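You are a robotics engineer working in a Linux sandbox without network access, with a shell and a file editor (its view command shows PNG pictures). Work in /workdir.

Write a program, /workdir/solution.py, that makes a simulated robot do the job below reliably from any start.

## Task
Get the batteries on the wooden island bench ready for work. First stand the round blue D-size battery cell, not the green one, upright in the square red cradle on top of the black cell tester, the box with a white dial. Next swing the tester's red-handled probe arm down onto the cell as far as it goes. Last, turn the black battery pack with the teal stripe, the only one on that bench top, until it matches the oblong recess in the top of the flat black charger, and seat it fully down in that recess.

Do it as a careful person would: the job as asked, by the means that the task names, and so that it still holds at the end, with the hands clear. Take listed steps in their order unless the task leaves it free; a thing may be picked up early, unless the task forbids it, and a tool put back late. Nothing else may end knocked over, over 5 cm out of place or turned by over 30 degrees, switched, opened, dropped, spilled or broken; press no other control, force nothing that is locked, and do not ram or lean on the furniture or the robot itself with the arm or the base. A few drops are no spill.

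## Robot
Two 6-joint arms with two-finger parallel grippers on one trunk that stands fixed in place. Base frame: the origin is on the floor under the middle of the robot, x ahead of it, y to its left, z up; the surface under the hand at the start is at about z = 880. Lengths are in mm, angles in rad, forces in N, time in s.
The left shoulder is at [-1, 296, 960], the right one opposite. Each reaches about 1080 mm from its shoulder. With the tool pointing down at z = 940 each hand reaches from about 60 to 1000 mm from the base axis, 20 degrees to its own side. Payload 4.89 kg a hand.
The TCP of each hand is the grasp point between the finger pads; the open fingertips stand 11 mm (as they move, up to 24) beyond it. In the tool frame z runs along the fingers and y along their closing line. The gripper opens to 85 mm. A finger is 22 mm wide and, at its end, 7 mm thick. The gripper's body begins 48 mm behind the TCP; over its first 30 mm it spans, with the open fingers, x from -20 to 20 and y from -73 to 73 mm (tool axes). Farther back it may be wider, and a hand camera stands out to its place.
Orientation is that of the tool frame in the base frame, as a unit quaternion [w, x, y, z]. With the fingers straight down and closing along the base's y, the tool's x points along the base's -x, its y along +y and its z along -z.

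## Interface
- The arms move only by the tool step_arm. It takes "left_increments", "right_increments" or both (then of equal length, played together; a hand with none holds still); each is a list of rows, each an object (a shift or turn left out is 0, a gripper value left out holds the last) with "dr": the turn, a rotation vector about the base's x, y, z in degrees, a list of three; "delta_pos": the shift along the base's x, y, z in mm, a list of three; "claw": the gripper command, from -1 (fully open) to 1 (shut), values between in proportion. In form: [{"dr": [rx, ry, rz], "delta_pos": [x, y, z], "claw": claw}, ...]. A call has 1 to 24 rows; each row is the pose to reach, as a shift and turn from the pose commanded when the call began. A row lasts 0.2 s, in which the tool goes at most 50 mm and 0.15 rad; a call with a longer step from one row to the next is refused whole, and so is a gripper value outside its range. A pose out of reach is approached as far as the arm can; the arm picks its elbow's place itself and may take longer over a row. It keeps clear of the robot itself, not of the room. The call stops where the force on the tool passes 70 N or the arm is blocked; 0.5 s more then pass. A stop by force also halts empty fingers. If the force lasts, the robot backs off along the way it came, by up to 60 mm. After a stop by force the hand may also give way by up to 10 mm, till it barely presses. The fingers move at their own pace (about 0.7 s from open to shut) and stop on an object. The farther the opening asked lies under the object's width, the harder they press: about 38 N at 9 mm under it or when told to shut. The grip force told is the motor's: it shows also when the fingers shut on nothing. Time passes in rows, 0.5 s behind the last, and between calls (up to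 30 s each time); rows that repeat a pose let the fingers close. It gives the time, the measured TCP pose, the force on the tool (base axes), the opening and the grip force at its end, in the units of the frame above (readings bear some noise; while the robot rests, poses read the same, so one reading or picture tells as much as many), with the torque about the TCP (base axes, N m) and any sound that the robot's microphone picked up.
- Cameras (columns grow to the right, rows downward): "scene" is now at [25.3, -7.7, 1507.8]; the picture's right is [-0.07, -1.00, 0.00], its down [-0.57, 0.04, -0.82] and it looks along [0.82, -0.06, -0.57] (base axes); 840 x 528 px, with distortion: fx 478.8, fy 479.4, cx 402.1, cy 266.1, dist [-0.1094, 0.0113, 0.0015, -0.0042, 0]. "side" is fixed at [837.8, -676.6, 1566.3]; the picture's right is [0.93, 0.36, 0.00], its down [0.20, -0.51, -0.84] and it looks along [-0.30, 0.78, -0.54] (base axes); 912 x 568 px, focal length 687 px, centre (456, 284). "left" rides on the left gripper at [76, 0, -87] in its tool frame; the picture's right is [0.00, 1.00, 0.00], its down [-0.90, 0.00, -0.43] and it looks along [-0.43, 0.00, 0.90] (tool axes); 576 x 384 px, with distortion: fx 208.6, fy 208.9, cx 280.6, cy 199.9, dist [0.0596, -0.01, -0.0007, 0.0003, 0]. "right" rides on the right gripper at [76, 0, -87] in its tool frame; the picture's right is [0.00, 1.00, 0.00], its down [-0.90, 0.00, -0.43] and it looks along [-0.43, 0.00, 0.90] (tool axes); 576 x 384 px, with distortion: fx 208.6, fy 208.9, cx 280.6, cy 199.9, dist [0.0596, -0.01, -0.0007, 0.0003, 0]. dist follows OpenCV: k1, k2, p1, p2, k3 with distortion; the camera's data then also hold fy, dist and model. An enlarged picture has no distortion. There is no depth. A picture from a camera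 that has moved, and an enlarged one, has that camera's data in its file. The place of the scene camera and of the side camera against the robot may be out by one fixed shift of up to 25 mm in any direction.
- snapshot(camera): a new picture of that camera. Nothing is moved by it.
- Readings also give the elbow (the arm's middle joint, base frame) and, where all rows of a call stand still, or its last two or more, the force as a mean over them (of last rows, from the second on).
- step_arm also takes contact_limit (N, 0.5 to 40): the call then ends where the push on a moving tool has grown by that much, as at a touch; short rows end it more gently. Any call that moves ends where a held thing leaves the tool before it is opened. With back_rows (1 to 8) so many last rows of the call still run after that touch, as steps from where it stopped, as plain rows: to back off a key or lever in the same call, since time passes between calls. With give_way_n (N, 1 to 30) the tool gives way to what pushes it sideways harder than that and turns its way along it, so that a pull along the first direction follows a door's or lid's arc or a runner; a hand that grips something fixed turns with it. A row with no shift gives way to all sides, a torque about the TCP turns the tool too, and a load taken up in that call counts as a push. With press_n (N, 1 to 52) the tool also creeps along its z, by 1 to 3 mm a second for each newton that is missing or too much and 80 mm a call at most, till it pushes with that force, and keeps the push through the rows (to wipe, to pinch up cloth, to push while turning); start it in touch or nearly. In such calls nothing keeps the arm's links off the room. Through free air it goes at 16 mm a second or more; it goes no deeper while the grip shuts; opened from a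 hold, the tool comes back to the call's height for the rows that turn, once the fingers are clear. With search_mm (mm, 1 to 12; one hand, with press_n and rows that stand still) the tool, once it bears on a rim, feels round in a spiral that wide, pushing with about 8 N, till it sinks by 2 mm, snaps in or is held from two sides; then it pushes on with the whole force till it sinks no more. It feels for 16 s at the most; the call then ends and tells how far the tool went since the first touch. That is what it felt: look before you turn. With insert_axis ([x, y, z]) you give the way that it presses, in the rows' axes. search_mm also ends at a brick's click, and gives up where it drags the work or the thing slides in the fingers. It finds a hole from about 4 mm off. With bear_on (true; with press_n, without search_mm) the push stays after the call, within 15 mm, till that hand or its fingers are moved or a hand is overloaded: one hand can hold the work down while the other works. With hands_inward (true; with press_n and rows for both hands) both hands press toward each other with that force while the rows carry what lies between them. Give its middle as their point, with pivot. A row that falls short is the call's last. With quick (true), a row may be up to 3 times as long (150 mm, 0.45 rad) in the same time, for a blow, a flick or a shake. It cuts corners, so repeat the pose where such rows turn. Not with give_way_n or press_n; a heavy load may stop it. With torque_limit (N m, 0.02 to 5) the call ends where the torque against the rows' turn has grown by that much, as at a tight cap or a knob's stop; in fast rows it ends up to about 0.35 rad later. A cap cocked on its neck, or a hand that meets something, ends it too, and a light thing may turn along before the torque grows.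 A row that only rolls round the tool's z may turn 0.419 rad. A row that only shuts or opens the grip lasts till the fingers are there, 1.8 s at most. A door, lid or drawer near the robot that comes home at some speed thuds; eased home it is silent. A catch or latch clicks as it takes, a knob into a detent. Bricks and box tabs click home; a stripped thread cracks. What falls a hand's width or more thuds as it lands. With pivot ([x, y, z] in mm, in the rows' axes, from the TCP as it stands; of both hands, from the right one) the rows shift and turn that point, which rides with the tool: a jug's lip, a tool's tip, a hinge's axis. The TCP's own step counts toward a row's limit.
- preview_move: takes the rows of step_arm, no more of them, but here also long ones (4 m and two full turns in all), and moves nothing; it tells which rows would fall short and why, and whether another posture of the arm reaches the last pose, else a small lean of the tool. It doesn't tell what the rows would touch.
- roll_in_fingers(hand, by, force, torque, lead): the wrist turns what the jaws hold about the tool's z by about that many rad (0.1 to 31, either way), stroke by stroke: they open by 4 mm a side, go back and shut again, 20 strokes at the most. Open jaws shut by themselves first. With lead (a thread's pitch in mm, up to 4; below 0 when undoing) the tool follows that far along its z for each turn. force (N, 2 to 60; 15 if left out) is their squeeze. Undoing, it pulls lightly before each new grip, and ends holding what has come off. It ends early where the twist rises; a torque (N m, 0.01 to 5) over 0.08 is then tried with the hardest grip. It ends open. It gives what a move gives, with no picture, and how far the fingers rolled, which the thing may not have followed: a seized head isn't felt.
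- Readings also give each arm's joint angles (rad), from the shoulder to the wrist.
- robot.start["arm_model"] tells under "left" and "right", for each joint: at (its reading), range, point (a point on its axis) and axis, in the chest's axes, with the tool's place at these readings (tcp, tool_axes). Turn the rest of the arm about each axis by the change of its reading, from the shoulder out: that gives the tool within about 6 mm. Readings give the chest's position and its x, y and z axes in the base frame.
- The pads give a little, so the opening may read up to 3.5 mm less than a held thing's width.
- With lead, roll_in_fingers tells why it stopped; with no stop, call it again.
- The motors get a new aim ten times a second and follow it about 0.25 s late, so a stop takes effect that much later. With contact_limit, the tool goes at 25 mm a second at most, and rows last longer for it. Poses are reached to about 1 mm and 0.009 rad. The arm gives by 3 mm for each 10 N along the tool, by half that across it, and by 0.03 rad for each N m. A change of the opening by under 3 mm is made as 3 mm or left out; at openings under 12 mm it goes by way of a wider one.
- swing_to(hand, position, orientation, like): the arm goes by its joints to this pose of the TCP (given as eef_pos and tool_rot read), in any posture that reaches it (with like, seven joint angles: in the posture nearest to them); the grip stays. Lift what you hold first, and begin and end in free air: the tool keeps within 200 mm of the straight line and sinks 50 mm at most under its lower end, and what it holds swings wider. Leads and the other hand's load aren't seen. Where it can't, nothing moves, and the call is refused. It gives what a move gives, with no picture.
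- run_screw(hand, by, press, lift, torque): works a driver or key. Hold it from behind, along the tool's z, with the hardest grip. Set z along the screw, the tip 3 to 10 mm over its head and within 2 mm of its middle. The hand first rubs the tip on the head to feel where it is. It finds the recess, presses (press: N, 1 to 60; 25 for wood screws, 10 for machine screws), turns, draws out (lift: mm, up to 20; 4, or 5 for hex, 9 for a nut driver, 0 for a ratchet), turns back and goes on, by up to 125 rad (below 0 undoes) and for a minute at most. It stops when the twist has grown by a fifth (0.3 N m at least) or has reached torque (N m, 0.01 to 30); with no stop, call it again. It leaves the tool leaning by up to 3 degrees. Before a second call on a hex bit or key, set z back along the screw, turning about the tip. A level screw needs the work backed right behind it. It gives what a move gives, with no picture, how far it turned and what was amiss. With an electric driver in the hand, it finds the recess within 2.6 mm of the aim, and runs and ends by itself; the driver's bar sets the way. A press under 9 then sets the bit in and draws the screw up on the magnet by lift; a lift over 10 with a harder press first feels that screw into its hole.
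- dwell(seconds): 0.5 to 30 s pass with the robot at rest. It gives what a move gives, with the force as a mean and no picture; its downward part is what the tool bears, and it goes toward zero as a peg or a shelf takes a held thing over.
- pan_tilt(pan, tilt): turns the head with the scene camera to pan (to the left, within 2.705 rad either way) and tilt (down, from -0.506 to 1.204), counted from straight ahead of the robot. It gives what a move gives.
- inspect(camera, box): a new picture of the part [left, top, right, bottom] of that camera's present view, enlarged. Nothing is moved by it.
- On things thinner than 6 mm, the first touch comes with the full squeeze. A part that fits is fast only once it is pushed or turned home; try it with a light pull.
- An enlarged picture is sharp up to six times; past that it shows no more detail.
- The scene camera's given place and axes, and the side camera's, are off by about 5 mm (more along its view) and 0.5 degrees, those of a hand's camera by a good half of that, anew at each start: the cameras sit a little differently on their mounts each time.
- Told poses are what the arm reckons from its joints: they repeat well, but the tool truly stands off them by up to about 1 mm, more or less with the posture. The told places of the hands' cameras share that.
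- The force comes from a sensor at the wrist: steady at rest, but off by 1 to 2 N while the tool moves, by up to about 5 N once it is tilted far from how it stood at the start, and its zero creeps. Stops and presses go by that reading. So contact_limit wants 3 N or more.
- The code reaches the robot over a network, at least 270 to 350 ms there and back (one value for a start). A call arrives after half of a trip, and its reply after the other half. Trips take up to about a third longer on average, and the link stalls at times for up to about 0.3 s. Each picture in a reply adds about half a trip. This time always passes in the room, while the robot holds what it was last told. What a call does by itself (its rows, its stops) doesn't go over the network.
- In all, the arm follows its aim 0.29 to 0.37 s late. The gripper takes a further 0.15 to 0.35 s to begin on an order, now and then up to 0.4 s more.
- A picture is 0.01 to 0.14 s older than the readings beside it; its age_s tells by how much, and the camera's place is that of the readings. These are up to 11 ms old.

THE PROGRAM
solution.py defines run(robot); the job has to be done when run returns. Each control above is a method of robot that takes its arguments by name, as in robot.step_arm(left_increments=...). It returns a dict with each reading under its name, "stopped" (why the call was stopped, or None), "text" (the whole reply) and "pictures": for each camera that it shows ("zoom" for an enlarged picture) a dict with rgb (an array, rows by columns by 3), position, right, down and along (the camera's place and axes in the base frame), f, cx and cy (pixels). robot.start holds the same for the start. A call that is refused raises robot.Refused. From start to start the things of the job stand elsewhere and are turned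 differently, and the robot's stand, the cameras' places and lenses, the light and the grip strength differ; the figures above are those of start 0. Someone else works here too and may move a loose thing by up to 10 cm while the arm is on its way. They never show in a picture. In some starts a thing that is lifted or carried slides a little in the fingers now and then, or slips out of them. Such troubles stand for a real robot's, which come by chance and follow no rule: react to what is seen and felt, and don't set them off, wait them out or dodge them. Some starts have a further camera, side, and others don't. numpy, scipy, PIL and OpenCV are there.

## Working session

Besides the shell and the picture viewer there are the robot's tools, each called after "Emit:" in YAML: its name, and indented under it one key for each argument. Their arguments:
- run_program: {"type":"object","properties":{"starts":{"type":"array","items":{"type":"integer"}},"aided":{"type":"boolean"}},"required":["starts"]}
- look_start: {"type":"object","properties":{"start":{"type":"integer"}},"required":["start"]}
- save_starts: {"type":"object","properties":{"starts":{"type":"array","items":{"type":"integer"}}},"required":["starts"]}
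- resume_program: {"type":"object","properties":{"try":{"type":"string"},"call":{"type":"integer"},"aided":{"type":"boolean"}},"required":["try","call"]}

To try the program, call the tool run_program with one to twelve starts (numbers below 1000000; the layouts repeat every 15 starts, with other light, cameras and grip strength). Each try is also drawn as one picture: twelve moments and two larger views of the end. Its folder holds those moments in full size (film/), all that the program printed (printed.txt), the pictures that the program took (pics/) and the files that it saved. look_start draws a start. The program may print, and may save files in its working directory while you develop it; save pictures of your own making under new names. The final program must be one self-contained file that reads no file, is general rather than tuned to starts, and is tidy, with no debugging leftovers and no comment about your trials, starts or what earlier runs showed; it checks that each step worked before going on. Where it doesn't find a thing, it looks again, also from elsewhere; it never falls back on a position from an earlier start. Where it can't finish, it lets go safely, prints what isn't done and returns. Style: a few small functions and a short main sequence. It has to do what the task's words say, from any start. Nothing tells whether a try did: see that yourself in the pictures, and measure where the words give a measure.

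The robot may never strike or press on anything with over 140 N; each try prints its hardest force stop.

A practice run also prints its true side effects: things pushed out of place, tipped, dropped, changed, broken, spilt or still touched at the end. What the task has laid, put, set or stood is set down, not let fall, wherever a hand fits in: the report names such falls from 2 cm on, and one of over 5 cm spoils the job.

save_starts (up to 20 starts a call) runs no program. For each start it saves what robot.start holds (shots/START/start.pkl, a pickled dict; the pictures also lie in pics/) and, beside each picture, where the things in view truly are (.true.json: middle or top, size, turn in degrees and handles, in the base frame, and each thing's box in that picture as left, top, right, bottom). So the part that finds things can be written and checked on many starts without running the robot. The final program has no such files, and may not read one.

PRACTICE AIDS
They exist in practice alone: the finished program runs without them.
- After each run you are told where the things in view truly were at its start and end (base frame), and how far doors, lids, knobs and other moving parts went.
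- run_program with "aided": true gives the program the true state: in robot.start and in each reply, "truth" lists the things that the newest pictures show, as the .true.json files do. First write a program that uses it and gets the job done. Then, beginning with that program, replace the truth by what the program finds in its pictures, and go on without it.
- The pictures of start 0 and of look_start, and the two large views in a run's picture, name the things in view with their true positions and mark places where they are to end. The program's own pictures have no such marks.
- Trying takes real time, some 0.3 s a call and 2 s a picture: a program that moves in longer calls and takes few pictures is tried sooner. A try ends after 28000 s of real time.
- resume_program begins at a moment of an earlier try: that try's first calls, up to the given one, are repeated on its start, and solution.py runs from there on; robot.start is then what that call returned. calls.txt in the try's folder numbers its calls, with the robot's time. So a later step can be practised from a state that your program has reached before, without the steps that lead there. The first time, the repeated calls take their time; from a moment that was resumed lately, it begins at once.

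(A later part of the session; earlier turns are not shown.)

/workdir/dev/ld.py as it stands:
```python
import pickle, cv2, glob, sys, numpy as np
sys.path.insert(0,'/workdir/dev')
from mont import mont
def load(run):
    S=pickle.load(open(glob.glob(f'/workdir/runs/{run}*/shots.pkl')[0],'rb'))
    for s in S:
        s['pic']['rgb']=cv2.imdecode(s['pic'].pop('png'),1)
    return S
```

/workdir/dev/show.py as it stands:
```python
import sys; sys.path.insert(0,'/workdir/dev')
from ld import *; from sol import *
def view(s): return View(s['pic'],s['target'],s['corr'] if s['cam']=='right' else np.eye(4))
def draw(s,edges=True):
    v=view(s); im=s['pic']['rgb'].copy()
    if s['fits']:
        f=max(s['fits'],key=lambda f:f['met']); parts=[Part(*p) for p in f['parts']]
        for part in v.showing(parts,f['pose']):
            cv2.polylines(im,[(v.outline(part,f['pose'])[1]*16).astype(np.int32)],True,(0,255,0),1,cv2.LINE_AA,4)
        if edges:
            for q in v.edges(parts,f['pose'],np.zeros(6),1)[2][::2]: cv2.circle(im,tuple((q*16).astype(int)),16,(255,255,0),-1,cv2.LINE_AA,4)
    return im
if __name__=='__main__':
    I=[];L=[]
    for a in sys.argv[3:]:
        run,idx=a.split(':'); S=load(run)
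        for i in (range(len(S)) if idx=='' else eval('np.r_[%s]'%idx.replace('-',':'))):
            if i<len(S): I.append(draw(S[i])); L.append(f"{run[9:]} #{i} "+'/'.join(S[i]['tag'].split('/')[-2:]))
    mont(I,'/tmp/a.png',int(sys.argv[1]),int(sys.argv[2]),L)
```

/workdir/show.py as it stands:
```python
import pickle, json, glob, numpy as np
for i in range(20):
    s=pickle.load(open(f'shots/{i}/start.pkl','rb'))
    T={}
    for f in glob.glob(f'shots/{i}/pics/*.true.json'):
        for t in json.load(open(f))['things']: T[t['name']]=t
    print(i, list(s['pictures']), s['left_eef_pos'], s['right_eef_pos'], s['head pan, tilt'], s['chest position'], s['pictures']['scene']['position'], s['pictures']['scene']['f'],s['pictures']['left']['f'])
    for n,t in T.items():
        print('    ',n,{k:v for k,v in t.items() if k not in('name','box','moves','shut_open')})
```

Emit:
run_program:
  starts: [47,60,63,64,65,66,67,68,69,70,71,72]
  aided: true

```text
start 47: the program ran to its end; ended at 133 s after 84 calls; force stops 0; side effects: none; picture: runs/012_start47/film.png
truly, at the start (base frame, mm): blue d cell middle [583.0, -262.0, 910.0], turned 56.0 degrees; cell tester cradle top [788.0, -60.0, 955.0], turned -45.0 degrees; cell tester probe middle [817.0, -31.0, 1100.0], turned to 0.0 degrees (shut 0.0, open 90.0); battery pack middle [486.0, -91.0, 906.0], turned 59.0 degrees; charger dock top [641.0, 76.0, 920.0], turned -45.0 degrees; green d cell middle [675.0, -244.0, 910.0], turned -45.0 degrees
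truly, at the end (base frame, mm): blue d cell middle [789.0, -59.0, 985.0], turned 56.0 degrees; cell tester cradle top [788.0, -60.0, 955.0], turned -45.0 degrees; cell tester probe middle [759.0, -89.0, 1019.0], turned to 89.3 degrees (shut 0.0, open 90.0); battery pack middle [642.0, 76.0, 946.0], turned 135.0 degrees; charger dock top [641.0, 76.0, 920.0], turned -45.0 degrees; pack charger middle [647.0, 81.0, 906.0], turned -45.0 degrees; cell test button middle [728.0, -71.0, 962.0], slid to -0.0 (shut 0.0, open 5.0); pack charger cord middle [799.0, 145.0, 919.0]; cell tester middle [776.0, -72.0, 952.0], turned -45.0 degrees; pack charger plug middle [867.0, 174.0, 1010.0], turned -45.0 degrees; green d cell middle [675.0, -244.0, 910.0], turned -45.0 degrees
truly, parts that move: cell tester probe turns from 0 (shut) to 90 (open) degrees: 0 at the start, 0 to 89.4 on the way, 89.3 at the end; cell test button slides from 0 (shut) to 5 (open) mm: -0 at the start, -0 to -0 on the way, -0 at the end; soldering station switch turns from 0 (shut) to 50 (open) degrees: -0 at the start, -0 to -0 on the way, -0 at the end

start 60: the program ran to its end; ended at 131 s after 84 calls; force stops 0; side effects: none; picture: runs/012_start60/film.png
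truly, at the start (base frame, mm): blue d cell middle [610.0, -211.0, 910.0], turned -36.0 degrees; cell tester cradle top [824.0, -25.0, 955.0], turned -45.0 degrees; cell tester probe middle [853.0, 4.0, 1100.0], turned to 0.0 degrees (shut 0.0, open 90.0); battery pack middle [525.0, -97.0, 906.0], turned -172.0 degrees; charger dock top [677.0, 111.0, 920.0], turned -45.0 degrees
truly, at the end (base frame, mm): blue d cell middle [824.0, -25.0, 985.0], turned -36.0 degrees; cell tester cradle top [824.0, -25.0, 955.0], turned -45.0 degrees; cell tester probe middle [795.0, -54.0, 1019.0], turned to 89.3 degrees (shut 0.0, open 90.0); battery pack middle [677.0, 110.0, 946.0], turned 135.0 degrees; charger dock top [677.0, 111.0, 920.0], turned -45.0 degrees; pack charger middle [682.0, 117.0, 906.0], turned -45.0 degrees; cell test button middle [764.0, -35.0, 962.0], slid to -0.0 (shut 0.0, open 5.0); pack charger cord middle [835.0, 180.0, 919.0]; cell tester middle [812.0, -37.0, 952.0], turned -45.0 degrees; pack charger plug middle [902.0, 209.0, 1010.0], turned -45.0 degrees; green d cell middle [711.0, -208.0, 910.0], turned -45.0 degrees
truly, parts that move: cell tester probe turns from 0 (shut) to 90 (open) degrees: 0 at the start, 0 to 89.5 on the way, 89.3 at the end; cell test button slides from 0 (shut) to 5 (open) mm: -0 at the start, -0 to -0 on the way, -0 at the end; batteries drawer slides from 0 (shut) to 336 (open) mm: 0 at the start, 0 to 0 on the way, 0 at the end; soldering station switch turns from 0 (shut) to 50 (open) degrees: -0 at the start, -0 to -0 on the way, -0 at the end

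start 63: the program ran to its end; ended at 141 s after 84 calls; force stops 0; side effects: none; picture: runs/012_start63/film.png
truly, at the start (base frame, mm): blue d cell middle [744.0, -202.0, 910.0], turned -81.0 degrees; cell tester cradle top [824.0, -95.0, 955.0], turned -45.0 degrees; cell tester probe middle [853.0, -66.0, 1100.0], turned to 0.0 degrees (shut 0.0, open 90.0); battery pack middle [552.0, -161.0, 906.0], turned 21.0 degrees; charger dock top [677.0, 40.0, 920.0], turned -45.0 degrees
truly, at the end (base frame, mm): blue d cell middle [825.0, -95.0, 985.0], turned -101.0 degrees; cell tester cradle top [824.0, -95.0, 955.0], turned -45.0 degrees; cell tester probe middle [795.0, -124.0, 1019.0], turned to 89.2 degrees (shut 0.0, open 90.0); battery pack middle [677.0, 41.0, 946.0], turned -45.0 degrees; charger dock top [677.0, 40.0, 920.0], turned -45.0 degrees; pack charger middle [682.0, 46.0, 906.0], turned -45.0 degrees; cell test button middle [764.0, -106.0, 962.0], slid to -0.0 (shut 0.0, open 5.0); pack charger cord middle [835.0, 109.0, 919.0]; cell tester middle [812.0, -107.0, 952.0], turned -45.0 degrees; pack charger plug middle [902.0, 138.0, 1010.0], turned -45.0 degrees; green d cell middle [711.0, -279.0, 910.0], turned -45.0 degrees
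truly, parts that move: cell tester probe turns from 0 (shut) to 90 (open) degrees: 0 at the start, 0 to 89.4 on the way, 89.2 at the end; cell test button slides from 0 (shut) to 5 (open) mm: -0 at the start, -0 to -0 on the way, -0 at the end; soldering station switch turns from 0 (shut) to 50 (open) degrees: -0 at the start, -0 to -0 on the way, -0 at the end

start 64: the program ran to its end; ended at 165 s after 107 calls; force stops 0; side effects: none; picture: runs/012_start64/film.png
truly, at the start (base frame, mm): blue d cell middle [753.0, -145.0, 910.0], turned 58.0 degrees; cell tester cradle top [824.0, -25.0, 955.0], turned -45.0 degrees; cell tester probe middle [853.0, 4.0, 1100.0], turned to 0.0 degrees (shut 0.0, open 90.0); battery pack middle [552.0, -91.0, 906.0], turned 123.0 degrees; charger dock top [677.0, 111.0, 920.0], turned -45.0 degrees
truly, at the end (base frame, mm): blue d cell middle [825.0, -23.0, 985.0], turned 58.0 degrees; cell tester cradle top [824.0, -25.0, 955.0], turned -45.0 degrees; cell tester probe middle [795.0, -54.0, 1019.0], turned to 89.2 degrees (shut 0.0, open 90.0); battery pack middle [677.0, 112.0, 946.0], turned 135.0 degrees; charger dock top [677.0, 111.0, 920.0], turned -45.0 degrees; pack charger middle [682.0, 117.0, 906.0], turned -45.0 degrees; cell test button middle [764.0, -35.0, 962.0], slid to -0.0 (shut 0.0, open 5.0); pack charger cord middle [835.0, 180.0, 919.0]; cell tester middle [812.0, -37.0, 952.0], turned -45.0 degrees; pack charger plug middle [902.0, 209.0, 1010.0], turned -45.0 degrees; green d cell middle [711.0, -208.0, 910.0], turned -45.0 degrees
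truly, parts that move: cell tester probe turns from 0 (shut) to 90 (open) degrees: 0 at the start, 0 to 89.4 on the way, 89.2 at the end; cell test button slides from 0 (shut) to 5 (open) mm: -0 at the start, -0 to -0 on the way, -0 at the end; batteries drawer slides from 0 (shut) to 336 (open) mm: 0 at the start, 0 to 0 on the way, 0 at the end; soldering station switch turns from 0 (shut) to 50 (open) degrees: -0 at the start, -0 to -0 on the way, -0 at the end
127 Starting over: stopped in row 4 (right hand): the held thing left the tool; the commanded pose is now the measured one

start 65: the program ran to its end; ended at 137 s after 84 calls; force stops 0; side effects: none; picture: runs/012_start65/film.png
truly, at the start (base frame, mm): blue d cell middle [735.0, -146.0, 910.0], turned -156.0 degrees; cell tester cradle top [824.0, -25.0, 955.0], turned -45.0 degrees; cell tester probe middle [853.0, 4.0, 1100.0], turned to 0.0 degrees (shut 0.0, open 90.0); battery pack middle [487.0, -81.0, 906.0], turned 78.0 degrees; charger dock top [677.0, 111.0, 920.0], turned -45.0 degrees
truly, at the end (base frame, mm): blue d cell middle [824.0, -24.0, 985.0], turned -156.0 degrees; cell tester cradle top [824.0, -25.0, 955.0], turned -45.0 degrees; cell tester probe middle [795.0, -54.0, 1019.0], turned to 89.3 degrees (shut 0.0, open 90.0); battery pack middle [676.0, 111.0, 946.0], turned 135.0 degrees; charger dock top [677.0, 111.0, 920.0], turned -45.0 degrees; pack charger middle [682.0, 117.0, 906.0], turned -45.0 degrees; cell test button middle [764.0, -35.0, 962.0], slid to -0.0 (shut 0.0, open 5.0); pack charger cord middle [835.0, 180.0, 919.0]; cell tester middle [812.0, -37.0, 952.0], turned -45.0 degrees; pack charger plug middle [902.0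, 209.0, 1010.0], turned -45.0 degrees; green d cell middle [711.0, -209.0, 910.0], turned -45.0 degrees
truly, parts that move: cell tester probe turns from 0 (shut) to 90 (open) degrees: 0 at the start, 0 to 89.4 on the way, 89.3 at the end; cell test button slides from 0 (shut) to 5 (open) mm: -0 at the start, -0 to -0 on the way, -0 at the end; batteries drawer slides from 0 (shut) to 336 (open) mm: 0 at the start, 0 to 0 on the way, 0 at the end; soldering station switch turns from 0 (shut) to 50 (open) degrees: -0 at the start, -0 to -0 on the way, -0 at the end

start 66: the program ran to its end; ended at 160 s after 100 calls; force stops 0; side effects: none; picture: runs/012_start66/film.png
truly, at the start (base frame, mm): blue d cell middle [733.0, -339.0, 910.0], turned -38.0 degrees; cell tester cradle top [824.0, -25.0, 955.0], turned -45.0 degrees; cell tester probe middle [853.0, 4.0, 1100.0], turned to 0.0 degrees (shut 0.0, open 90.0); battery pack middle [489.0, -95.0, 906.0], turned -40.0 degrees; charger dock top [677.0, 111.0, 920.0], turned -45.0 degrees
truly, at the end (base frame, mm): blue d cell middle [824.0, -25.0, 985.0], turned 60.0 degrees; cell tester cradle top [824.0, -25.0, 955.0], turned -45.0 degrees; cell tester probe middle [795.0, -54.0, 1019.0], turned to 89.3 degrees (shut 0.0, open 90.0); battery pack middle [677.0, 111.0, 946.0], turned -45.0 degrees; charger dock top [677.0, 111.0, 920.0], turned -45.0 degrees; pack charger middle [682.0, 117.0, 906.0], turned -45.0 degrees; cell test button middle [764.0, -35.0, 962.0], slid to -0.0 (shut 0.0, open 5.0); pack charger cord middle [835.0, 180.0, 919.0]; cell tester middle [812.0, -37.0, 952.0], turned -45.0 degrees; pack charger plug middle [902.0, 209.0, 1010.0],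 turned -45.0 degrees; green d cell middle [711.0, -209.0, 910.0], turned -45.0 degrees
truly, parts that move: cell tester probe turns from 0 (shut) to 90 (open) degrees: 0 at the start, 0 to 89.4 on the way, 89.3 at the end; cell test button slides from 0 (shut) to 5 (open) mm: -0 at the start, -0 to -0 on the way, -0 at the end; batteries drawer slides from 0 (shut) to 336 (open) mm: 0 at the start, 0 to 0 on the way, 0 at the end; soldering station switch turns from 0 (shut) to 50 (open) degrees: -0 at the start, -0 to -0 on the way, -0 at the end; wire drawer slides from 0 (shut) to 336 (open) mm: 0 at the start, 0 to 0 on the way, 0 at the end
44 Starting over: the blue cell is not where it should be

start 67: the program ran to its end; ended at 141 s after 96 calls; force stops 0; side effects: none; picture: runs/012_start67/film.png
truly, at the start (base frame, mm): blue d cell middle [595.0, -153.0, 910.0], turned -70.0 degrees; cell tester cradle top [788.0, -60.0, 955.0], turned -45.0 degrees; cell tester probe middle [817.0, -31.0, 1100.0], turned to 0.0 degrees (shut 0.0, open 90.0); battery pack middle [506.0, -63.0, 906.0], turned 88.0 degrees; charger dock top [641.0, 76.0, 920.0], turned -45.0 degrees; green d cell middle [675.0, -244.0, 910.0], turned -45.0 degrees; cell test button middle [728.0, -71.0, 962.0], slid to -0.0 (shut 0.0, open 5.0)
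truly, at the end (base frame, mm): blue d cell middle [790.0, -58.0, 985.0], turned -61.0 degrees; cell tester cradle top [788.0, -60.0, 955.0], turned -45.0 degrees; cell tester probe middle [759.0, -89.0, 1019.0], turned to 89.2 degrees (shut 0.0, open 90.0); battery pack middle [641.0, 76.0, 946.0], turned 135.0 degrees; charger dock top [641.0, 76.0, 920.0], turned -45.0 degrees; pack charger middle [647.0, 81.0, 906.0], turned -45.0 degrees; cell test button middle [728.0, -71.0, 962.0], slid to -0.0 (shut 0.0, open 5.0); pack charger cord middle [799.0, 144.0, 919.0]; cell tester middle [776.0, -72.0, 952.0], turned -45.0 degrees; pack charger plug middle [867.0, 174.0, 1010.0], turned -45.0 degrees; green d cell middle [675.0, -244.0, 910.0], turned -45.0 degrees
truly, parts that move: cell tester probe turns from 0 (shut) to 90 (open) degrees: 0 at the start, 0 to 89.3 on the way, 89.2 at the end; cell test button slides from 0 (shut) to 5 (open) mm: -0 at the start, -0 to -0 on the way, -0 at the end; soldering station switch turns from 0 (shut) to 50 (open) degrees: -0 at the start, -0 to -0 on the way, -0 at the end
42 Starting over: the blue cell is not where it should be

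start 68: the program ran to its end; ended at 141 s after 84 calls; force stops 0; side effects: none; picture: runs/012_start68/film.png
truly, at the start (base frame, mm): blue d cell middle [827.0, -285.0, 910.0], turned -172.0 degrees; cell tester cradle top [788.0, -60.0, 955.0], turned -45.0 degrees; cell tester probe middle [817.0, -31.0, 1100.0], turned to 0.0 degrees (shut 0.0, open 90.0); battery pack middle [633.0, -156.0, 906.0], turned 95.0 degrees; charger dock top [641.0, 76.0, 920.0], turned -45.0 degrees
truly, at the end (base frame, mm): blue d cell middle [788.0, -60.0, 985.0], turned -151.0 degrees; cell tester cradle top [788.0, -60.0, 955.0], turned -45.0 degrees; cell tester probe middle [759.0, -89.0, 1019.0], turned to 89.3 degrees (shut 0.0, open 90.0); battery pack middle [641.0, 76.0, 946.0], turned 135.0 degrees; charger dock top [641.0, 76.0, 920.0], turned -45.0 degrees; pack charger middle [647.0, 81.0, 906.0], turned -45.0 degrees; cell test button middle [728.0, -71.0, 962.0], slid to -0.0 (shut 0.0, open 5.0); pack charger cord middle [799.0, 145.0, 919.0]; cell tester middle [776.0, -72.0, 952.0], turned -45.0 degrees; pack charger plug middle [867.0, 174.0, 1010.0], turned -45.0 degrees; green d cell middle [675.0, -244.0, 910.0], turned -45.0 degrees
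truly, parts that move: cell tester probe turns from 0 (shut) to 90 (open) degrees: 0 at the start, 0 to 89.5 on the way, 89.3 at the end; cell test button slides from 0 (shut) to 5 (open) mm: -0 at the start, -0 to -0 on the way, -0 at the end; soldering station switch turns from 0 (shut) to 50 (open) degrees: -0 at the start, -0 to -0 on the way, -0 at the end

start 69: the program ran to its end; ended at 237 s after 147 calls; force stops 0; side effects: none; picture: runs/012_start69/film.png
truly, at the start (base frame, mm): blue d cell middle [629.0, 5.0, 910.0], turned 91.0 degrees; cell tester cradle top [859.0, 11.0, 955.0], turned -45.0 degrees; cell tester probe middle [888.0, 40.0, 1100.0], turned to 0.0 degrees (shut 0.0, open 90.0); battery pack middle [576.0, -88.0, 906.0], turned 119.0 degrees; charger dock top [712.0, 146.0, 920.0], turned -45.0 degrees
truly, at the end (base frame, mm): blue d cell middle [859.0, 11.0, 985.0], turned 59.0 degrees; cell tester cradle top [859.0, 11.0, 955.0], turned -45.0 degrees; cell tester probe middle [830.0, -19.0, 1019.0], turned to 89.3 degrees (shut 0.0, open 90.0); battery pack middle [711.0, 146.0, 946.0], turned 135.0 degrees; charger dock top [712.0, 146.0, 920.0], turned -45.0 degrees; pack charger middle [718.0, 152.0, 906.0], turned -45.0 degrees; cell test button middle [799.0, 0.0, 962.0], slid to -0.0 (shut 0.0, open 5.0); pack charger cord middle [870.0, 215.0, 919.0]; cell tester middle [847.0, -1.0, 952.0], turned -45.0 degrees; pack charger plug middle [937.0, 244.0, 1010.0], turned -45.0 degrees; green d cell middle [746.0, -173.0, 910.0], turned -45.0 degrees
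truly, parts that move: cell tester probe turns from 0 (shut) to 90 (open) degrees: 0 at the start, 0 to 89.4 on the way, 89.3 at the end; cell test button slides from 0 (shut) to 5 (open) mm: -0 at the start, -0 to -0 on the way, -0 at the end; batteries drawer slides from 0 (shut) to 336 (open) mm: 0 at the start, 0 to 0 on the way, 0 at the end; soldering station switch turns from 0 (shut) to 50 (open) degrees: -0 at the start, -0 to -0 on the way, -0 at the end
54 Starting over: stopped in row 5 (right hand): the held thing left the tool; the commanded pose is now the measured one
67 Starting over: the blue cell is not where it should be
96 Starting over: stopped in row 7 (right hand): the held thing left the tool; the commanded pose is now the measured one
198 Starting over: stopped in row 4 (right hand): the held thing left the tool; the commanded pose is now the measured one

start 70: the program ran to its end; ended at 154 s after 97 calls; force stops 0; side effects: none; picture: runs/012_start70/film.png
truly, at the start (base frame, mm): blue d cell middle [688.0, -257.0, 910.0], turned -46.0 degrees; cell tester cradle top [824.0, -25.0, 955.0], turned -45.0 degrees; cell tester probe middle [853.0, 4.0, 1100.0], turned to 0.0 degrees (shut 0.0, open 90.0); battery pack middle [600.0, -86.0, 906.0], turned -23.0 degrees; charger dock top [677.0, 111.0, 920.0], turned -45.0 degrees
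truly, at the end (base frame, mm): blue d cell middle [824.0, -24.0, 985.0], turned -86.0 degrees; cell tester cradle top [824.0, -25.0, 955.0], turned -45.0 degrees; cell tester probe middle [795.0, -54.0, 1019.0], turned to 89.3 degrees (shut 0.0, open 90.0); battery pack middle [676.0, 112.0, 946.0], turned -45.0 degrees; charger dock top [677.0, 111.0, 920.0], turned -45.0 degrees; pack charger middle [682.0, 117.0, 906.0], turned -45.0 degrees; cell test button middle [764.0, -35.0, 962.0], slid to -0.0 (shut 0.0, open 5.0); pack charger cord middle [835.0, 180.0, 919.0]; cell tester middle [812.0, -37.0, 952.0], turned -45.0 degrees; pack charger plug middle [902.0, 209.0, 1010.0], turned -45.0 degrees; green d cell middle [707.0, -202.0, 910.0], turned -48.0 degrees
truly, parts that move: cell tester probe turns from 0 (shut) to 90 (open) degrees: 0 at the start, 0 to 89.4 on the way, 89.3 at the end; cell test button slides from 0 (shut) to 5 (open) mm: -0 at the start, -0 to -0 on the way, -0 at the end; batteries drawer slides from 0 (shut) to 336 (open) mm: 0 at the start, 0 to 0 on the way, 0 at the end; soldering station switch turns from 0 (shut) to 50 (open) degrees: -0 at the start, -0 to -0 on the way, -0 at the end
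50 Starting over: the fingers met something beside the blue cell

start 71: the program ran to its end; ended at 156 s after 94 calls; force stops 0; side effects: none; picture: runs/012_start71/film.png
truly, at the start (base frame, mm): blue d cell middle [690.0, -283.0, 910.0], turned -36.0 degrees; cell tester cradle top [824.0, -25.0, 955.0], turned -45.0 degrees; cell tester probe middle [853.0, 4.0, 1100.0], turned to 0.0 degrees (shut 0.0, open 90.0); battery pack middle [566.0, -2.0, 906.0], turned 90.0 degrees; charger dock top [677.0, 111.0, 920.0], turned -45.0 degrees
truly, at the end (base frame, mm): blue d cell middle [825.0, -24.0, 985.0], turned -30.0 degrees; cell tester cradle top [824.0, -25.0, 955.0], turned -45.0 degrees; cell tester probe middle [795.0, -54.0, 1019.0], turned to 89.2 degrees (shut 0.0, open 90.0); battery pack middle [676.0, 111.0, 946.0], turned 135.0 degrees; charger dock top [677.0, 111.0, 920.0], turned -45.0 degrees; pack charger middle [682.0, 117.0, 906.0], turned -45.0 degrees; cell test button middle [764.0, -35.0, 962.0], slid to -0.0 (shut 0.0, open 5.0); pack charger cord middle [835.0, 180.0, 919.0]; cell tester middle [812.0, -37.0, 952.0], turned -45.0 degrees; pack charger plug middle [902.0, 209.0, 1010.0], turned -45.0 degrees; green d cell middle [711.0, -208.0, 910.0], turned -45.0 degrees
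truly, parts that move: cell tester probe turns from 0 (shut) to 90 (open) degrees: 0 at the start, 0 to 89.4 on the way, 89.2 at the end; cell test button slides from 0 (shut) to 5 (open) mm: -0 at the start, -0 to -0 on the way, -0 at the end; batteries drawer slides from 0 (shut) to 336 (open) mm: 0 at the start, 0 to 0 on the way, 0 at the end; soldering station switch turns from 0 (shut) to 50 (open) degrees: -0 at the start, -0 to -0 on the way, -0 at the end
46 Starting over: the blue cell is not where it should be

start 72: the program ran to its end; ended at 145 s after 90 calls; force stops 0; side effects: none; picture: runs/012_start72/film.png
truly, at the start (base frame, mm): blue d cell middle [769.0, -191.0, 910.0], turned 130.0 degrees; cell tester cradle top [824.0, -25.0, 955.0], turned -45.0 degrees; cell tester probe middle [853.0, 4.0, 1100.0], turned to 0.0 degrees (shut 0.0, open 90.0); battery pack middle [578.0, -34.0, 906.0], turned 143.0 degrees; charger dock top [677.0, 111.0, 920.0], turned -45.0 degrees
truly, at the end (base frame, mm): blue d cell middle [824.0, -24.0, 985.0], turned 129.0 degrees; cell tester cradle top [824.0, -25.0, 955.0], turned -45.0 degrees; cell tester probe middle [795.0, -54.0, 1019.0], turned to 89.3 degrees (shut 0.0, open 90.0); battery pack middle [677.0, 111.0, 946.0], turned 135.0 degrees; charger dock top [677.0, 111.0, 920.0], turned -45.0 degrees; pack charger middle [682.0, 117.0, 906.0], turned -45.0 degrees; cell test button middle [764.0, -35.0, 962.0], slid to -0.0 (shut 0.0, open 5.0); pack charger cord middle [835.0, 180.0, 919.0]; cell tester middle [812.0, -37.0, 952.0], turned -45.0 degrees; pack charger plug middle [902.0, 209.0, 1010.0], turned -45.0 degrees; green d cell middle [711.0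, -208.0, 910.0], turned -45.0 degrees
truly, parts that move: cell tester probe turns from 0 (shut) to 90 (open) degrees: 0 at the start, 0 to 89.4 on the way, 89.3 at the end; cell test button slides from 0 (shut) to 5 (open) mm: -0 at the start, -0 to -0 on the way, -0 at the end; soldering station switch turns from 0 (shut) to 50 (open) degrees: -0 at the start, -0 to -0 on the way, -0 at the end
```

```bash
cd /workdir && grep -v "probe_angle\|met 0.[0-4]" runs/012_start70/log.txt | cut -c1-200 | sed -n 8,26p; echo; grep -v "probe_angle\|met 0.[0-4]" runs/012_start69/log.txt | cut -c1-210 | sed -n 8,80p;  python dev/show.py 3 620 012_start70:8-14
```

```text
  34.0   #7 transfer:cell/measure:cradle red met 0.97 cov 0.71 (824.1 -25.5 955.0 yaw 45.3 tilt 0.0) moved 1.3 err [ 0.1 -0.5  0. ] tilt None
  37.3   #8 transfer:cell/locate:cell blue met 0.69 cov 0.66 (686.3 -256.3 910.0 yaw -4.1 tilt 0.0) moved 6.9 err [-1.7  0.7  0. ] tilt 0
  37.3   #8 transfer:cell/locate:cell blue met 0.61 cov 0.65 (698.5 -256.3 896.5 yaw 1.1 tilt 90.0) moved 8.9 err [ 10.5   0.7 -13.5] tilt 0
  43.8   #9 transfer:cell/pick:cell blue met 0.83 cov 0.82 (689.2 -258.5 908.1 yaw -44.6 tilt 0.4) moved 4.1 err [ 1.2 -1.5 -1.9] tilt 0
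  45.6   #10 transfer:cell/pick:cell blue met 0.83 cov 0.83 (689.2 -258.3 908.2 yaw -44.5 tilt 0.4) moved 0.2 err [ 1.2 -1.3 -1.8] tilt 0
  45.6   arm stopped in row 2 (right hand): the force on the tool changed by as much as was asked; the commanded pose now lies on the row's line, as far along as the tool got [689.3, -258.5, 924.5] [-
  49.5   RAISE pick:cell the fingers met something beside the blue cell
  49.5  PRINT Starting over: the fingers met something beside the blue cell
  57.9   #11 transfer:cell/locate:cell blue met 0.61 cov 0.61 (699.1 -253.7 896.5 yaw 13.0 tilt 90.0) moved 9.8 err [ 11.1   3.3 -13.5] tilt 0
  57.9   #11 transfer:cell/locate:cell blue met 0.79 cov 0.62 (685.9 -256.6 910.0 yaw 1.8 tilt 0.0) moved 8.3 err [-2.1  0.4  0. ] tilt 0
  57.9   #11 transfer:cell/locate:cell blue met 0.80 cov 0.62 (685.9 -256.6 910.0 yaw -0.9 tilt 0.0) moved 3.9 err [-2.1  0.4  0. ] tilt 0
  65.1   #12 transfer:cell/pick:cell blue met 0.71 cov 0.65 (688.4 -257.1 909.9 yaw 85.1 tilt 0.2) moved 2.6 err [ 0.4 -0.1 -0.1] tilt 0
  65.1   arm None [688.1, -257.4, 922.5] [-0.1, -0.6, -1.4] 56.6 []
  68.9   #13 transfer:cell/pick:cell blue met 0.67 cov 0.63 (688.4 -255.6 909.3 yaw 84.8 tilt 0.5) moved 1.6 err [ 0.4  1.4 -0.7] tilt 0
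  74.3   #15 transfer:cell/carry:cell blue met 0.53 cov 0.60 (689.3 -256.7 1025.4 yaw 84.6 tilt 0.6) moved 0.5 err [ 0.3  0.3 -0.6] tilt 0
  79.7   #17 transfer:cell/carry:cell blue met 0.61 cov 0.61 (823.8 -26.5 1025.1 yaw 45.1 tilt 0.2) moved 0.8 err [-0.2 -1.5  0.1] tilt 0
  81.4   arm stopped in row 1 (right hand): the force on the tool changed by as much as was asked; the commanded pose now lies on the row's line, as far along as the tool got [823.6, -25.1, 998.0] [0.
  89.2   #19 transfer:cell/set_down:cell blue met 0.70 cov 0.68 (823.9 -25.1 985.3 yaw 45.3 tilt 0.4) moved 0.6 err [-0.1 -1.1  0.3] tilt 0
 105.4  arm stopped in row 7 (right hand): the force on the tool changed by as much as was asked; the commanded pose now lies on the row's line, as far along as the tool got [788.0, -62.6, 1050.9] [0.

  34.5   #7 transfer:cell/measure:cradle red met 0.96 cov 0.70 (857.9 10.0 955.0 yaw 45.1 tilt 0.0) moved 0.8 err [-1.1 -1.   0. ] tilt None
  38.1   #8 transfer:cell/locate:cell blue met 0.92 cov 0.86 (627.5 4.9 910.0 yaw 0.5 tilt 0.0) moved 1.7 err [-1.5 -0.1  0. ] tilt 0
  38.1   #8 transfer:cell/locate:cell blue met 0.82 cov 0.87 (640.1 10.6 896.5 yaw 26.2 tilt 90.0) moved 2.6 err [ 11.1   5.6 -13.5] tilt 0
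  38.1   #8 transfer:cell/locate:cell blue met 0.51 cov 0.67 (600.5 -8.8 940.0 yaw 27.4 tilt 90.0) moved 8.6 err [-28.5 -13.8  30. ] tilt 0
  38.1   #8 transfer:cell/locate:cell blue met 0.56 cov 0.86 (639.2 12.2 896.5 yaw 14.4 tilt 90.0) moved 15.8 err [ 10.2   7.2 -13.5] tilt 0
  44.6   #9 transfer:cell/pick:cell blue met 0.91 cov 0.89 (628.4 4.5 909.1 yaw 35.3 tilt 0.6) moved 1.3 err [-0.6 -0.5 -0.9] tilt 0
  44.6   arm None [628.1, 4.0, 922.1] [0.3, -0.1, 1.5] 56.2 []
  48.4   #10 transfer:cell/pick:cell blue met 0.89 cov 0.86 (628.2 4.7 909.4 yaw 35.4 tilt 0.5) moved 0.4 err [-0.8 -0.3 -0.6] tilt 0
  51.5   #11 transfer:cell/pick:cell blue met 0.56 cov 0.80 (628.2 4.0 909.4 yaw 35.4 tilt 0.7) moved 0.6 err [-0.8 -1.  -0.6] tilt 0
  51.5   arm stopped in row 5 (right hand): the held thing left the tool; the commanded pose is now the measured one [628.1, 4.1, 1038.6] [0.2, -0.5, 0.8] 0.0 ['heard: thud']
  54.1   RAISE carry:cell stopped in row 5 (right hand): the held thing left the tool; the commanded pose is now the measured one
  54.1  PRINT Starting over: stopped in row 5 (right hand): the held thing left the tool; the commanded pose is now the measured one
  61.0   #12 transfer:cell/locate:cell blue met 0.88 cov 0.81 (627.6 3.7 910.0 yaw -3.0 tilt 0.0) moved 2.7 err [-1.4 -0.3  0. ] tilt 0
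  61.0   #12 transfer:cell/locate:cell blue met 0.82 cov 0.83 (638.9 12.2 896.5 yaw 39.0 tilt 90.0) moved 3.5 err [  9.9   8.2 -13.5] tilt 0
  61.0   #12 transfer:cell/locate:cell blue met 0.88 cov 0.80 (627.7 3.7 910.0 yaw -3.1 tilt 0.0) moved 0.6 err [-1.3 -0.3  0. ] tilt 0
  67.2   RAISE pick:cell the blue cell is not where it should be
  67.2  PRINT Starting over: the blue cell is not where it should be
  75.4   #14 transfer:cell/locate:cell blue met 0.70 cov 0.83 (604.5 90.1 896.5 yaw 61.6 tilt 90.0) moved 4.2 err [  7.5  15.1 -13.5] tilt 0
  75.4   #14 transfer:cell/locate:cell blue met 0.88 cov 0.78 (596.0 74.1 910.0 yaw 2.6 tilt 0.0) moved 5.5 err [-1.  -0.9  0. ] tilt 0
  75.4   #14 transfer:cell/locate:cell blue met 0.52 cov 0.65 (583.1 43.9 940.0 yaw 67.2 tilt 90.0) moved 10.2 err [-13.9 -31.1  30. ] tilt 0
  83.5   #15 transfer:cell/pick:cell blue met 0.91 cov 0.90 (596.6 74.3 909.3 yaw 15.3 tilt 0.7) moved 1.0 err [-0.4 -0.7 -0.7] tilt 0
  83.5   arm None [596.6, 74.3, 921.9] [0.0, -0.4, 1.3] 56.2 []
  87.4   #16 transfer:cell/pick:cell blue met 0.86 cov 0.91 (596.8 74.4 909.2 yaw 15.0 tilt 0.6) moved 0.3 err [-0.2 -0.6 -0.8] tilt 0
  90.6   #17 transfer:cell/pick:cell blue met 0.57 cov 0.86 (596.6 73.6 909.3 yaw 15.0 tilt 0.6) moved 0.8 err [-1.4 -0.4 -0.7] tilt 0
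  93.2   #18 transfer:cell/carry:cell blue met 0.60 cov 0.87 (596.1 73.5 1025.2 yaw 15.0 tilt 0.7) moved 0.3 err [-0.9 -0.5 -0.8] tilt 0
  93.2   arm stopped in row 7 (right hand): the held thing left the tool; the commanded pose is now the measured one [691.9, -35.0, 1037.9] [-0.4, 0.2, 0.4] 0.0 ['heard: thud']
  95.9   RAISE carry:cell stopped in row 7 (right hand): the held thing left the tool; the commanded pose is now the measured one
  95.9  PRINT Starting over: stopped in row 7 (right hand): the held thing left the tool; the commanded pose is now the measured one
 102.9   #19 transfer:cell/locate:cell blue met 0.89 cov 0.83 (660.5 5.4 910.0 yaw -2.6 tilt 0.0) moved 2.4 err [-0.5 -0.6  0. ] tilt 0
 102.9   #19 transfer:cell/locate:cell blue met 0.80 cov 0.84 (672.5 11.4 896.5 yaw 28.8 tilt 90.0) moved 3.4 err [ 11.5   5.4 -13.5] tilt 0
 109.3   #20 transfer:cell/pick:cell blue met 0.85 cov 0.84 (661.2 5.9 909.0 yaw 55.4 tilt 0.4) moved 1.4 err [ 0.2 -0.1 -1. ] tilt 0
 109.3   arm None [660.3, 6.1, 922.3] [-0.1, -0.3, 1.2] 56.6 []
 113.2   #21 transfer:cell/pick:cell blue met 0.83 cov 0.82 (661.0 6.1 909.1 yaw 55.9 tilt 0.4) moved 0.3 err [ 0.   0.1 -0.9] tilt 0
 115.5   #22 transfer:cell/pick:cell blue met 0.56 cov 0.78 (659.7 6.6 909.3 yaw 56.0 tilt 0.7) moved 1.4 err [-0.3 -0.4 -0.7] tilt 0
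 118.1   #23 transfer:cell/carry:cell blue met 0.62 cov 0.79 (660.4 6.4 1024.4 yaw 56.0 tilt 0.8) moved 0.4 err [-0.6 -0.6 -0.6] tilt 0
 120.9   #24 transfer:cell/carry:cell blue met 0.61 cov 0.82 (780.9 -67.8 1022.6 yaw 45.2 tilt 0.3) moved 2.5 err [-0.1  0.2 -0.4] tilt 1
 123.5   #25 transfer:cell/carry:cell blue met 0.72 cov 0.80 (857.2 10.1 1025.4 yaw 45.1 tilt 0.3) moved 0.5 err [-0.8 -0.9 -0.6] tilt 0
 125.4   arm stopped in row 1 (right hand): the force on the tool changed by as much as was asked; the commanded pose now lies on the row's line, as far along as the tool got [858.9, 10.6, 999.8] [0.1, -0.2, 1.
 128.0   #26 transfer:cell/set_down:cell blue met 0.52 cov 0.78 (859.3 11.2 984.0 yaw 45.2 tilt 0.4) moved 1.3 err [ 0.3  0.2 -1. ] tilt 1
 133.4   #27 transfer:cell/set_down:cell blue met 0.76 cov 0.83 (858.8 10.6 984.2 yaw 45.1 tilt 0.8) moved 1.3 err [-0.2 -0.4 -0.8] tilt 0
 149.8  arm stopped in row 7 (right hand): the force on the tool changed by as much as was asked; the commanded pose now lies on the row's line, as far along as the tool got [821.9, -26.2, 1050.8] [-0.1, -0.7, 
 162.1    #30 measure:recess/locate:recess gold met 1.00 cov 0.94 (710.5 145.8 920.0 yaw 44.6 tilt 0.0) moved 0.2 err [-1.5 -0.2  0. ] tilt None
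 162.1    #30 measure:recess/locate:recess gold met 1.00 cov 0.91 (711.1 146.2 919.2 yaw 44.9 tilt 0.0) moved 0.4 err [-0.9  0.2 -0.8] tilt None
 164.9   #31 transfer:pack/measure:recess gold met 0.95 cov 0.96 (710.9 146.0 920.0 yaw 44.9 tilt 0.0) moved 0.4 err [-1.1  0.   0. ] tilt None
 183.1   #35 transfer:pack/locate:pack white met 0.93 cov 0.73 (575.3 -89.4 906.0 yaw 29.0 tilt 0.0) moved 0.7 err [-0.7 -1.4  0. ] tilt 0
 183.1   #35 transfer:pack/locate:pack white met 0.93 cov 0.73 (575.3 -89.4 906.0 yaw 29.0 tilt 0.0) moved 12.8 err [-0.7 -1.4  0. ] tilt 0
 188.6   #36 transfer:pack/pick:pack white met 0.95 cov 0.93 (575.8 -88.7 903.9 yaw 28.8 tilt 0.3) moved 2.3 err [-0.2 -0.7 -2.1] tilt 0
 188.6   arm None [575.9, -88.2, 914.9] [0.4, -0.2, 0.5] 85.0 []
 192.5   #37 transfer:pack/pick:pack white met 0.95 cov 0.83 (576.6 -88.3 903.9 yaw 28.8 tilt 0.6) moved 0.9 err [ 0.6 -0.3 -2.1] tilt 0
 195.4   #38 transfer:pack/pick:pack white met 0.94 cov 0.87 (576.3 -88.1 904.1 yaw 29.1 tilt 0.7) moved 0.4 err [ 0.3 -0.1 -1.9] tilt 0
 195.4   arm stopped in row 4 (right hand): the held thing left the tool; the commanded pose is now the measured one [576.1, -88.5, 996.4] [0.5, 0.0, 0.4] 43.3 []
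 198.1   RAISE carry:pack stopped in row 4 (right hand): the held thing left the tool; the commanded pose is now the measured one
 198.1  PRINT Starting over: stopped in row 4 (right hand): the held thing left the tool; the commanded pose is now the measured one
 204.8   #39 transfer:pack/locate:pack white met 0.92 cov 0.74 (574.4 -86.8 906.0 yaw 28.9 tilt 0.0) moved 1.0 err [-1.6  0.2  0. ] tilt 0
 204.8   #39 transfer:pack/locate:pack white met 0.72 cov 0.72 (574.7 -87.8 906.0 yaw 27.8 tilt 0.0) moved 1.6 err [-1.3 -0.8  0. ] tilt 0
 210.4   #40 transfer:pack/pick:pack white met 0.95 cov 0.93 (575.4 -87.5 903.9 yaw 29.3 tilt 0.5) moved 2.4 err [-0.6 -0.5 -2.1] tilt 0
 210.4   arm None [575.3, -87.1, 915.4] [0.1, -0.2, 1.1] 84.6 []
 214.3   #41 transfer:pack/pick:pack white met 0.96 cov 0.87 (576.1 -87.0 903.8 yaw 29.2 tilt 0.4) moved 0.8 err [ 0.1 -0.  -2.2] tilt 0
 217.4   #42 transfer:pack/pick:pack white met 0.93 cov 0.88 (576.1 -86.8 904.1 yaw 29.3 tilt 0.4) moved 0.4 err [ 0.1  0.2 -1.9] tilt 0
 219.8   #43 transfer:pack/carry:pack white met 0.94 cov 0.86 (576.2 -86.8 985.4 yaw 29.2 tilt 0.6) moved 0.5 err [ 0.2  0.2 -1.6] tilt 0
 223.1   #44 transfer:pack/carry:pack white met 0.93 cov 0.85 (657.7 93.2 985.5 yaw 45.0 tilt 0.4) moved 0.7 err [-0.3  0.2 -2.5] tilt 1
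 225.5   #45 transfer:pack/carry:pack white met 0.94 cov 0.85 (710.6 146.3 985.9 yaw 45.0 tilt 0.1) moved 0.6 err [-0.4  0.3 -2.1] tilt 1
 227.3   arm stopped in row 1 (right hand): the force on the tool changed by as much as was asked; the commanded pose now lies on the row's line, as far along as the tool got [710.4, 145.6, 955.3] [0.1, -0.6, -
 230.1   #46 transfer:pack/set_down:pack white met 0.94 cov 0.87 (710.6 146.6 944.3 yaw 45.1 tilt 0.5) moved 0.3 err [-0.4  0.6 -1.7] tilt 0
 234.9   #47 transfer:pack/set_down:pack white met 0.96 cov 0.90 (711.3 146.5 943.5 yaw 44.8 tilt 0.2) moved 2.5 err [ 0.3  0.5 -2.5] tilt 0
 237.1 end
```

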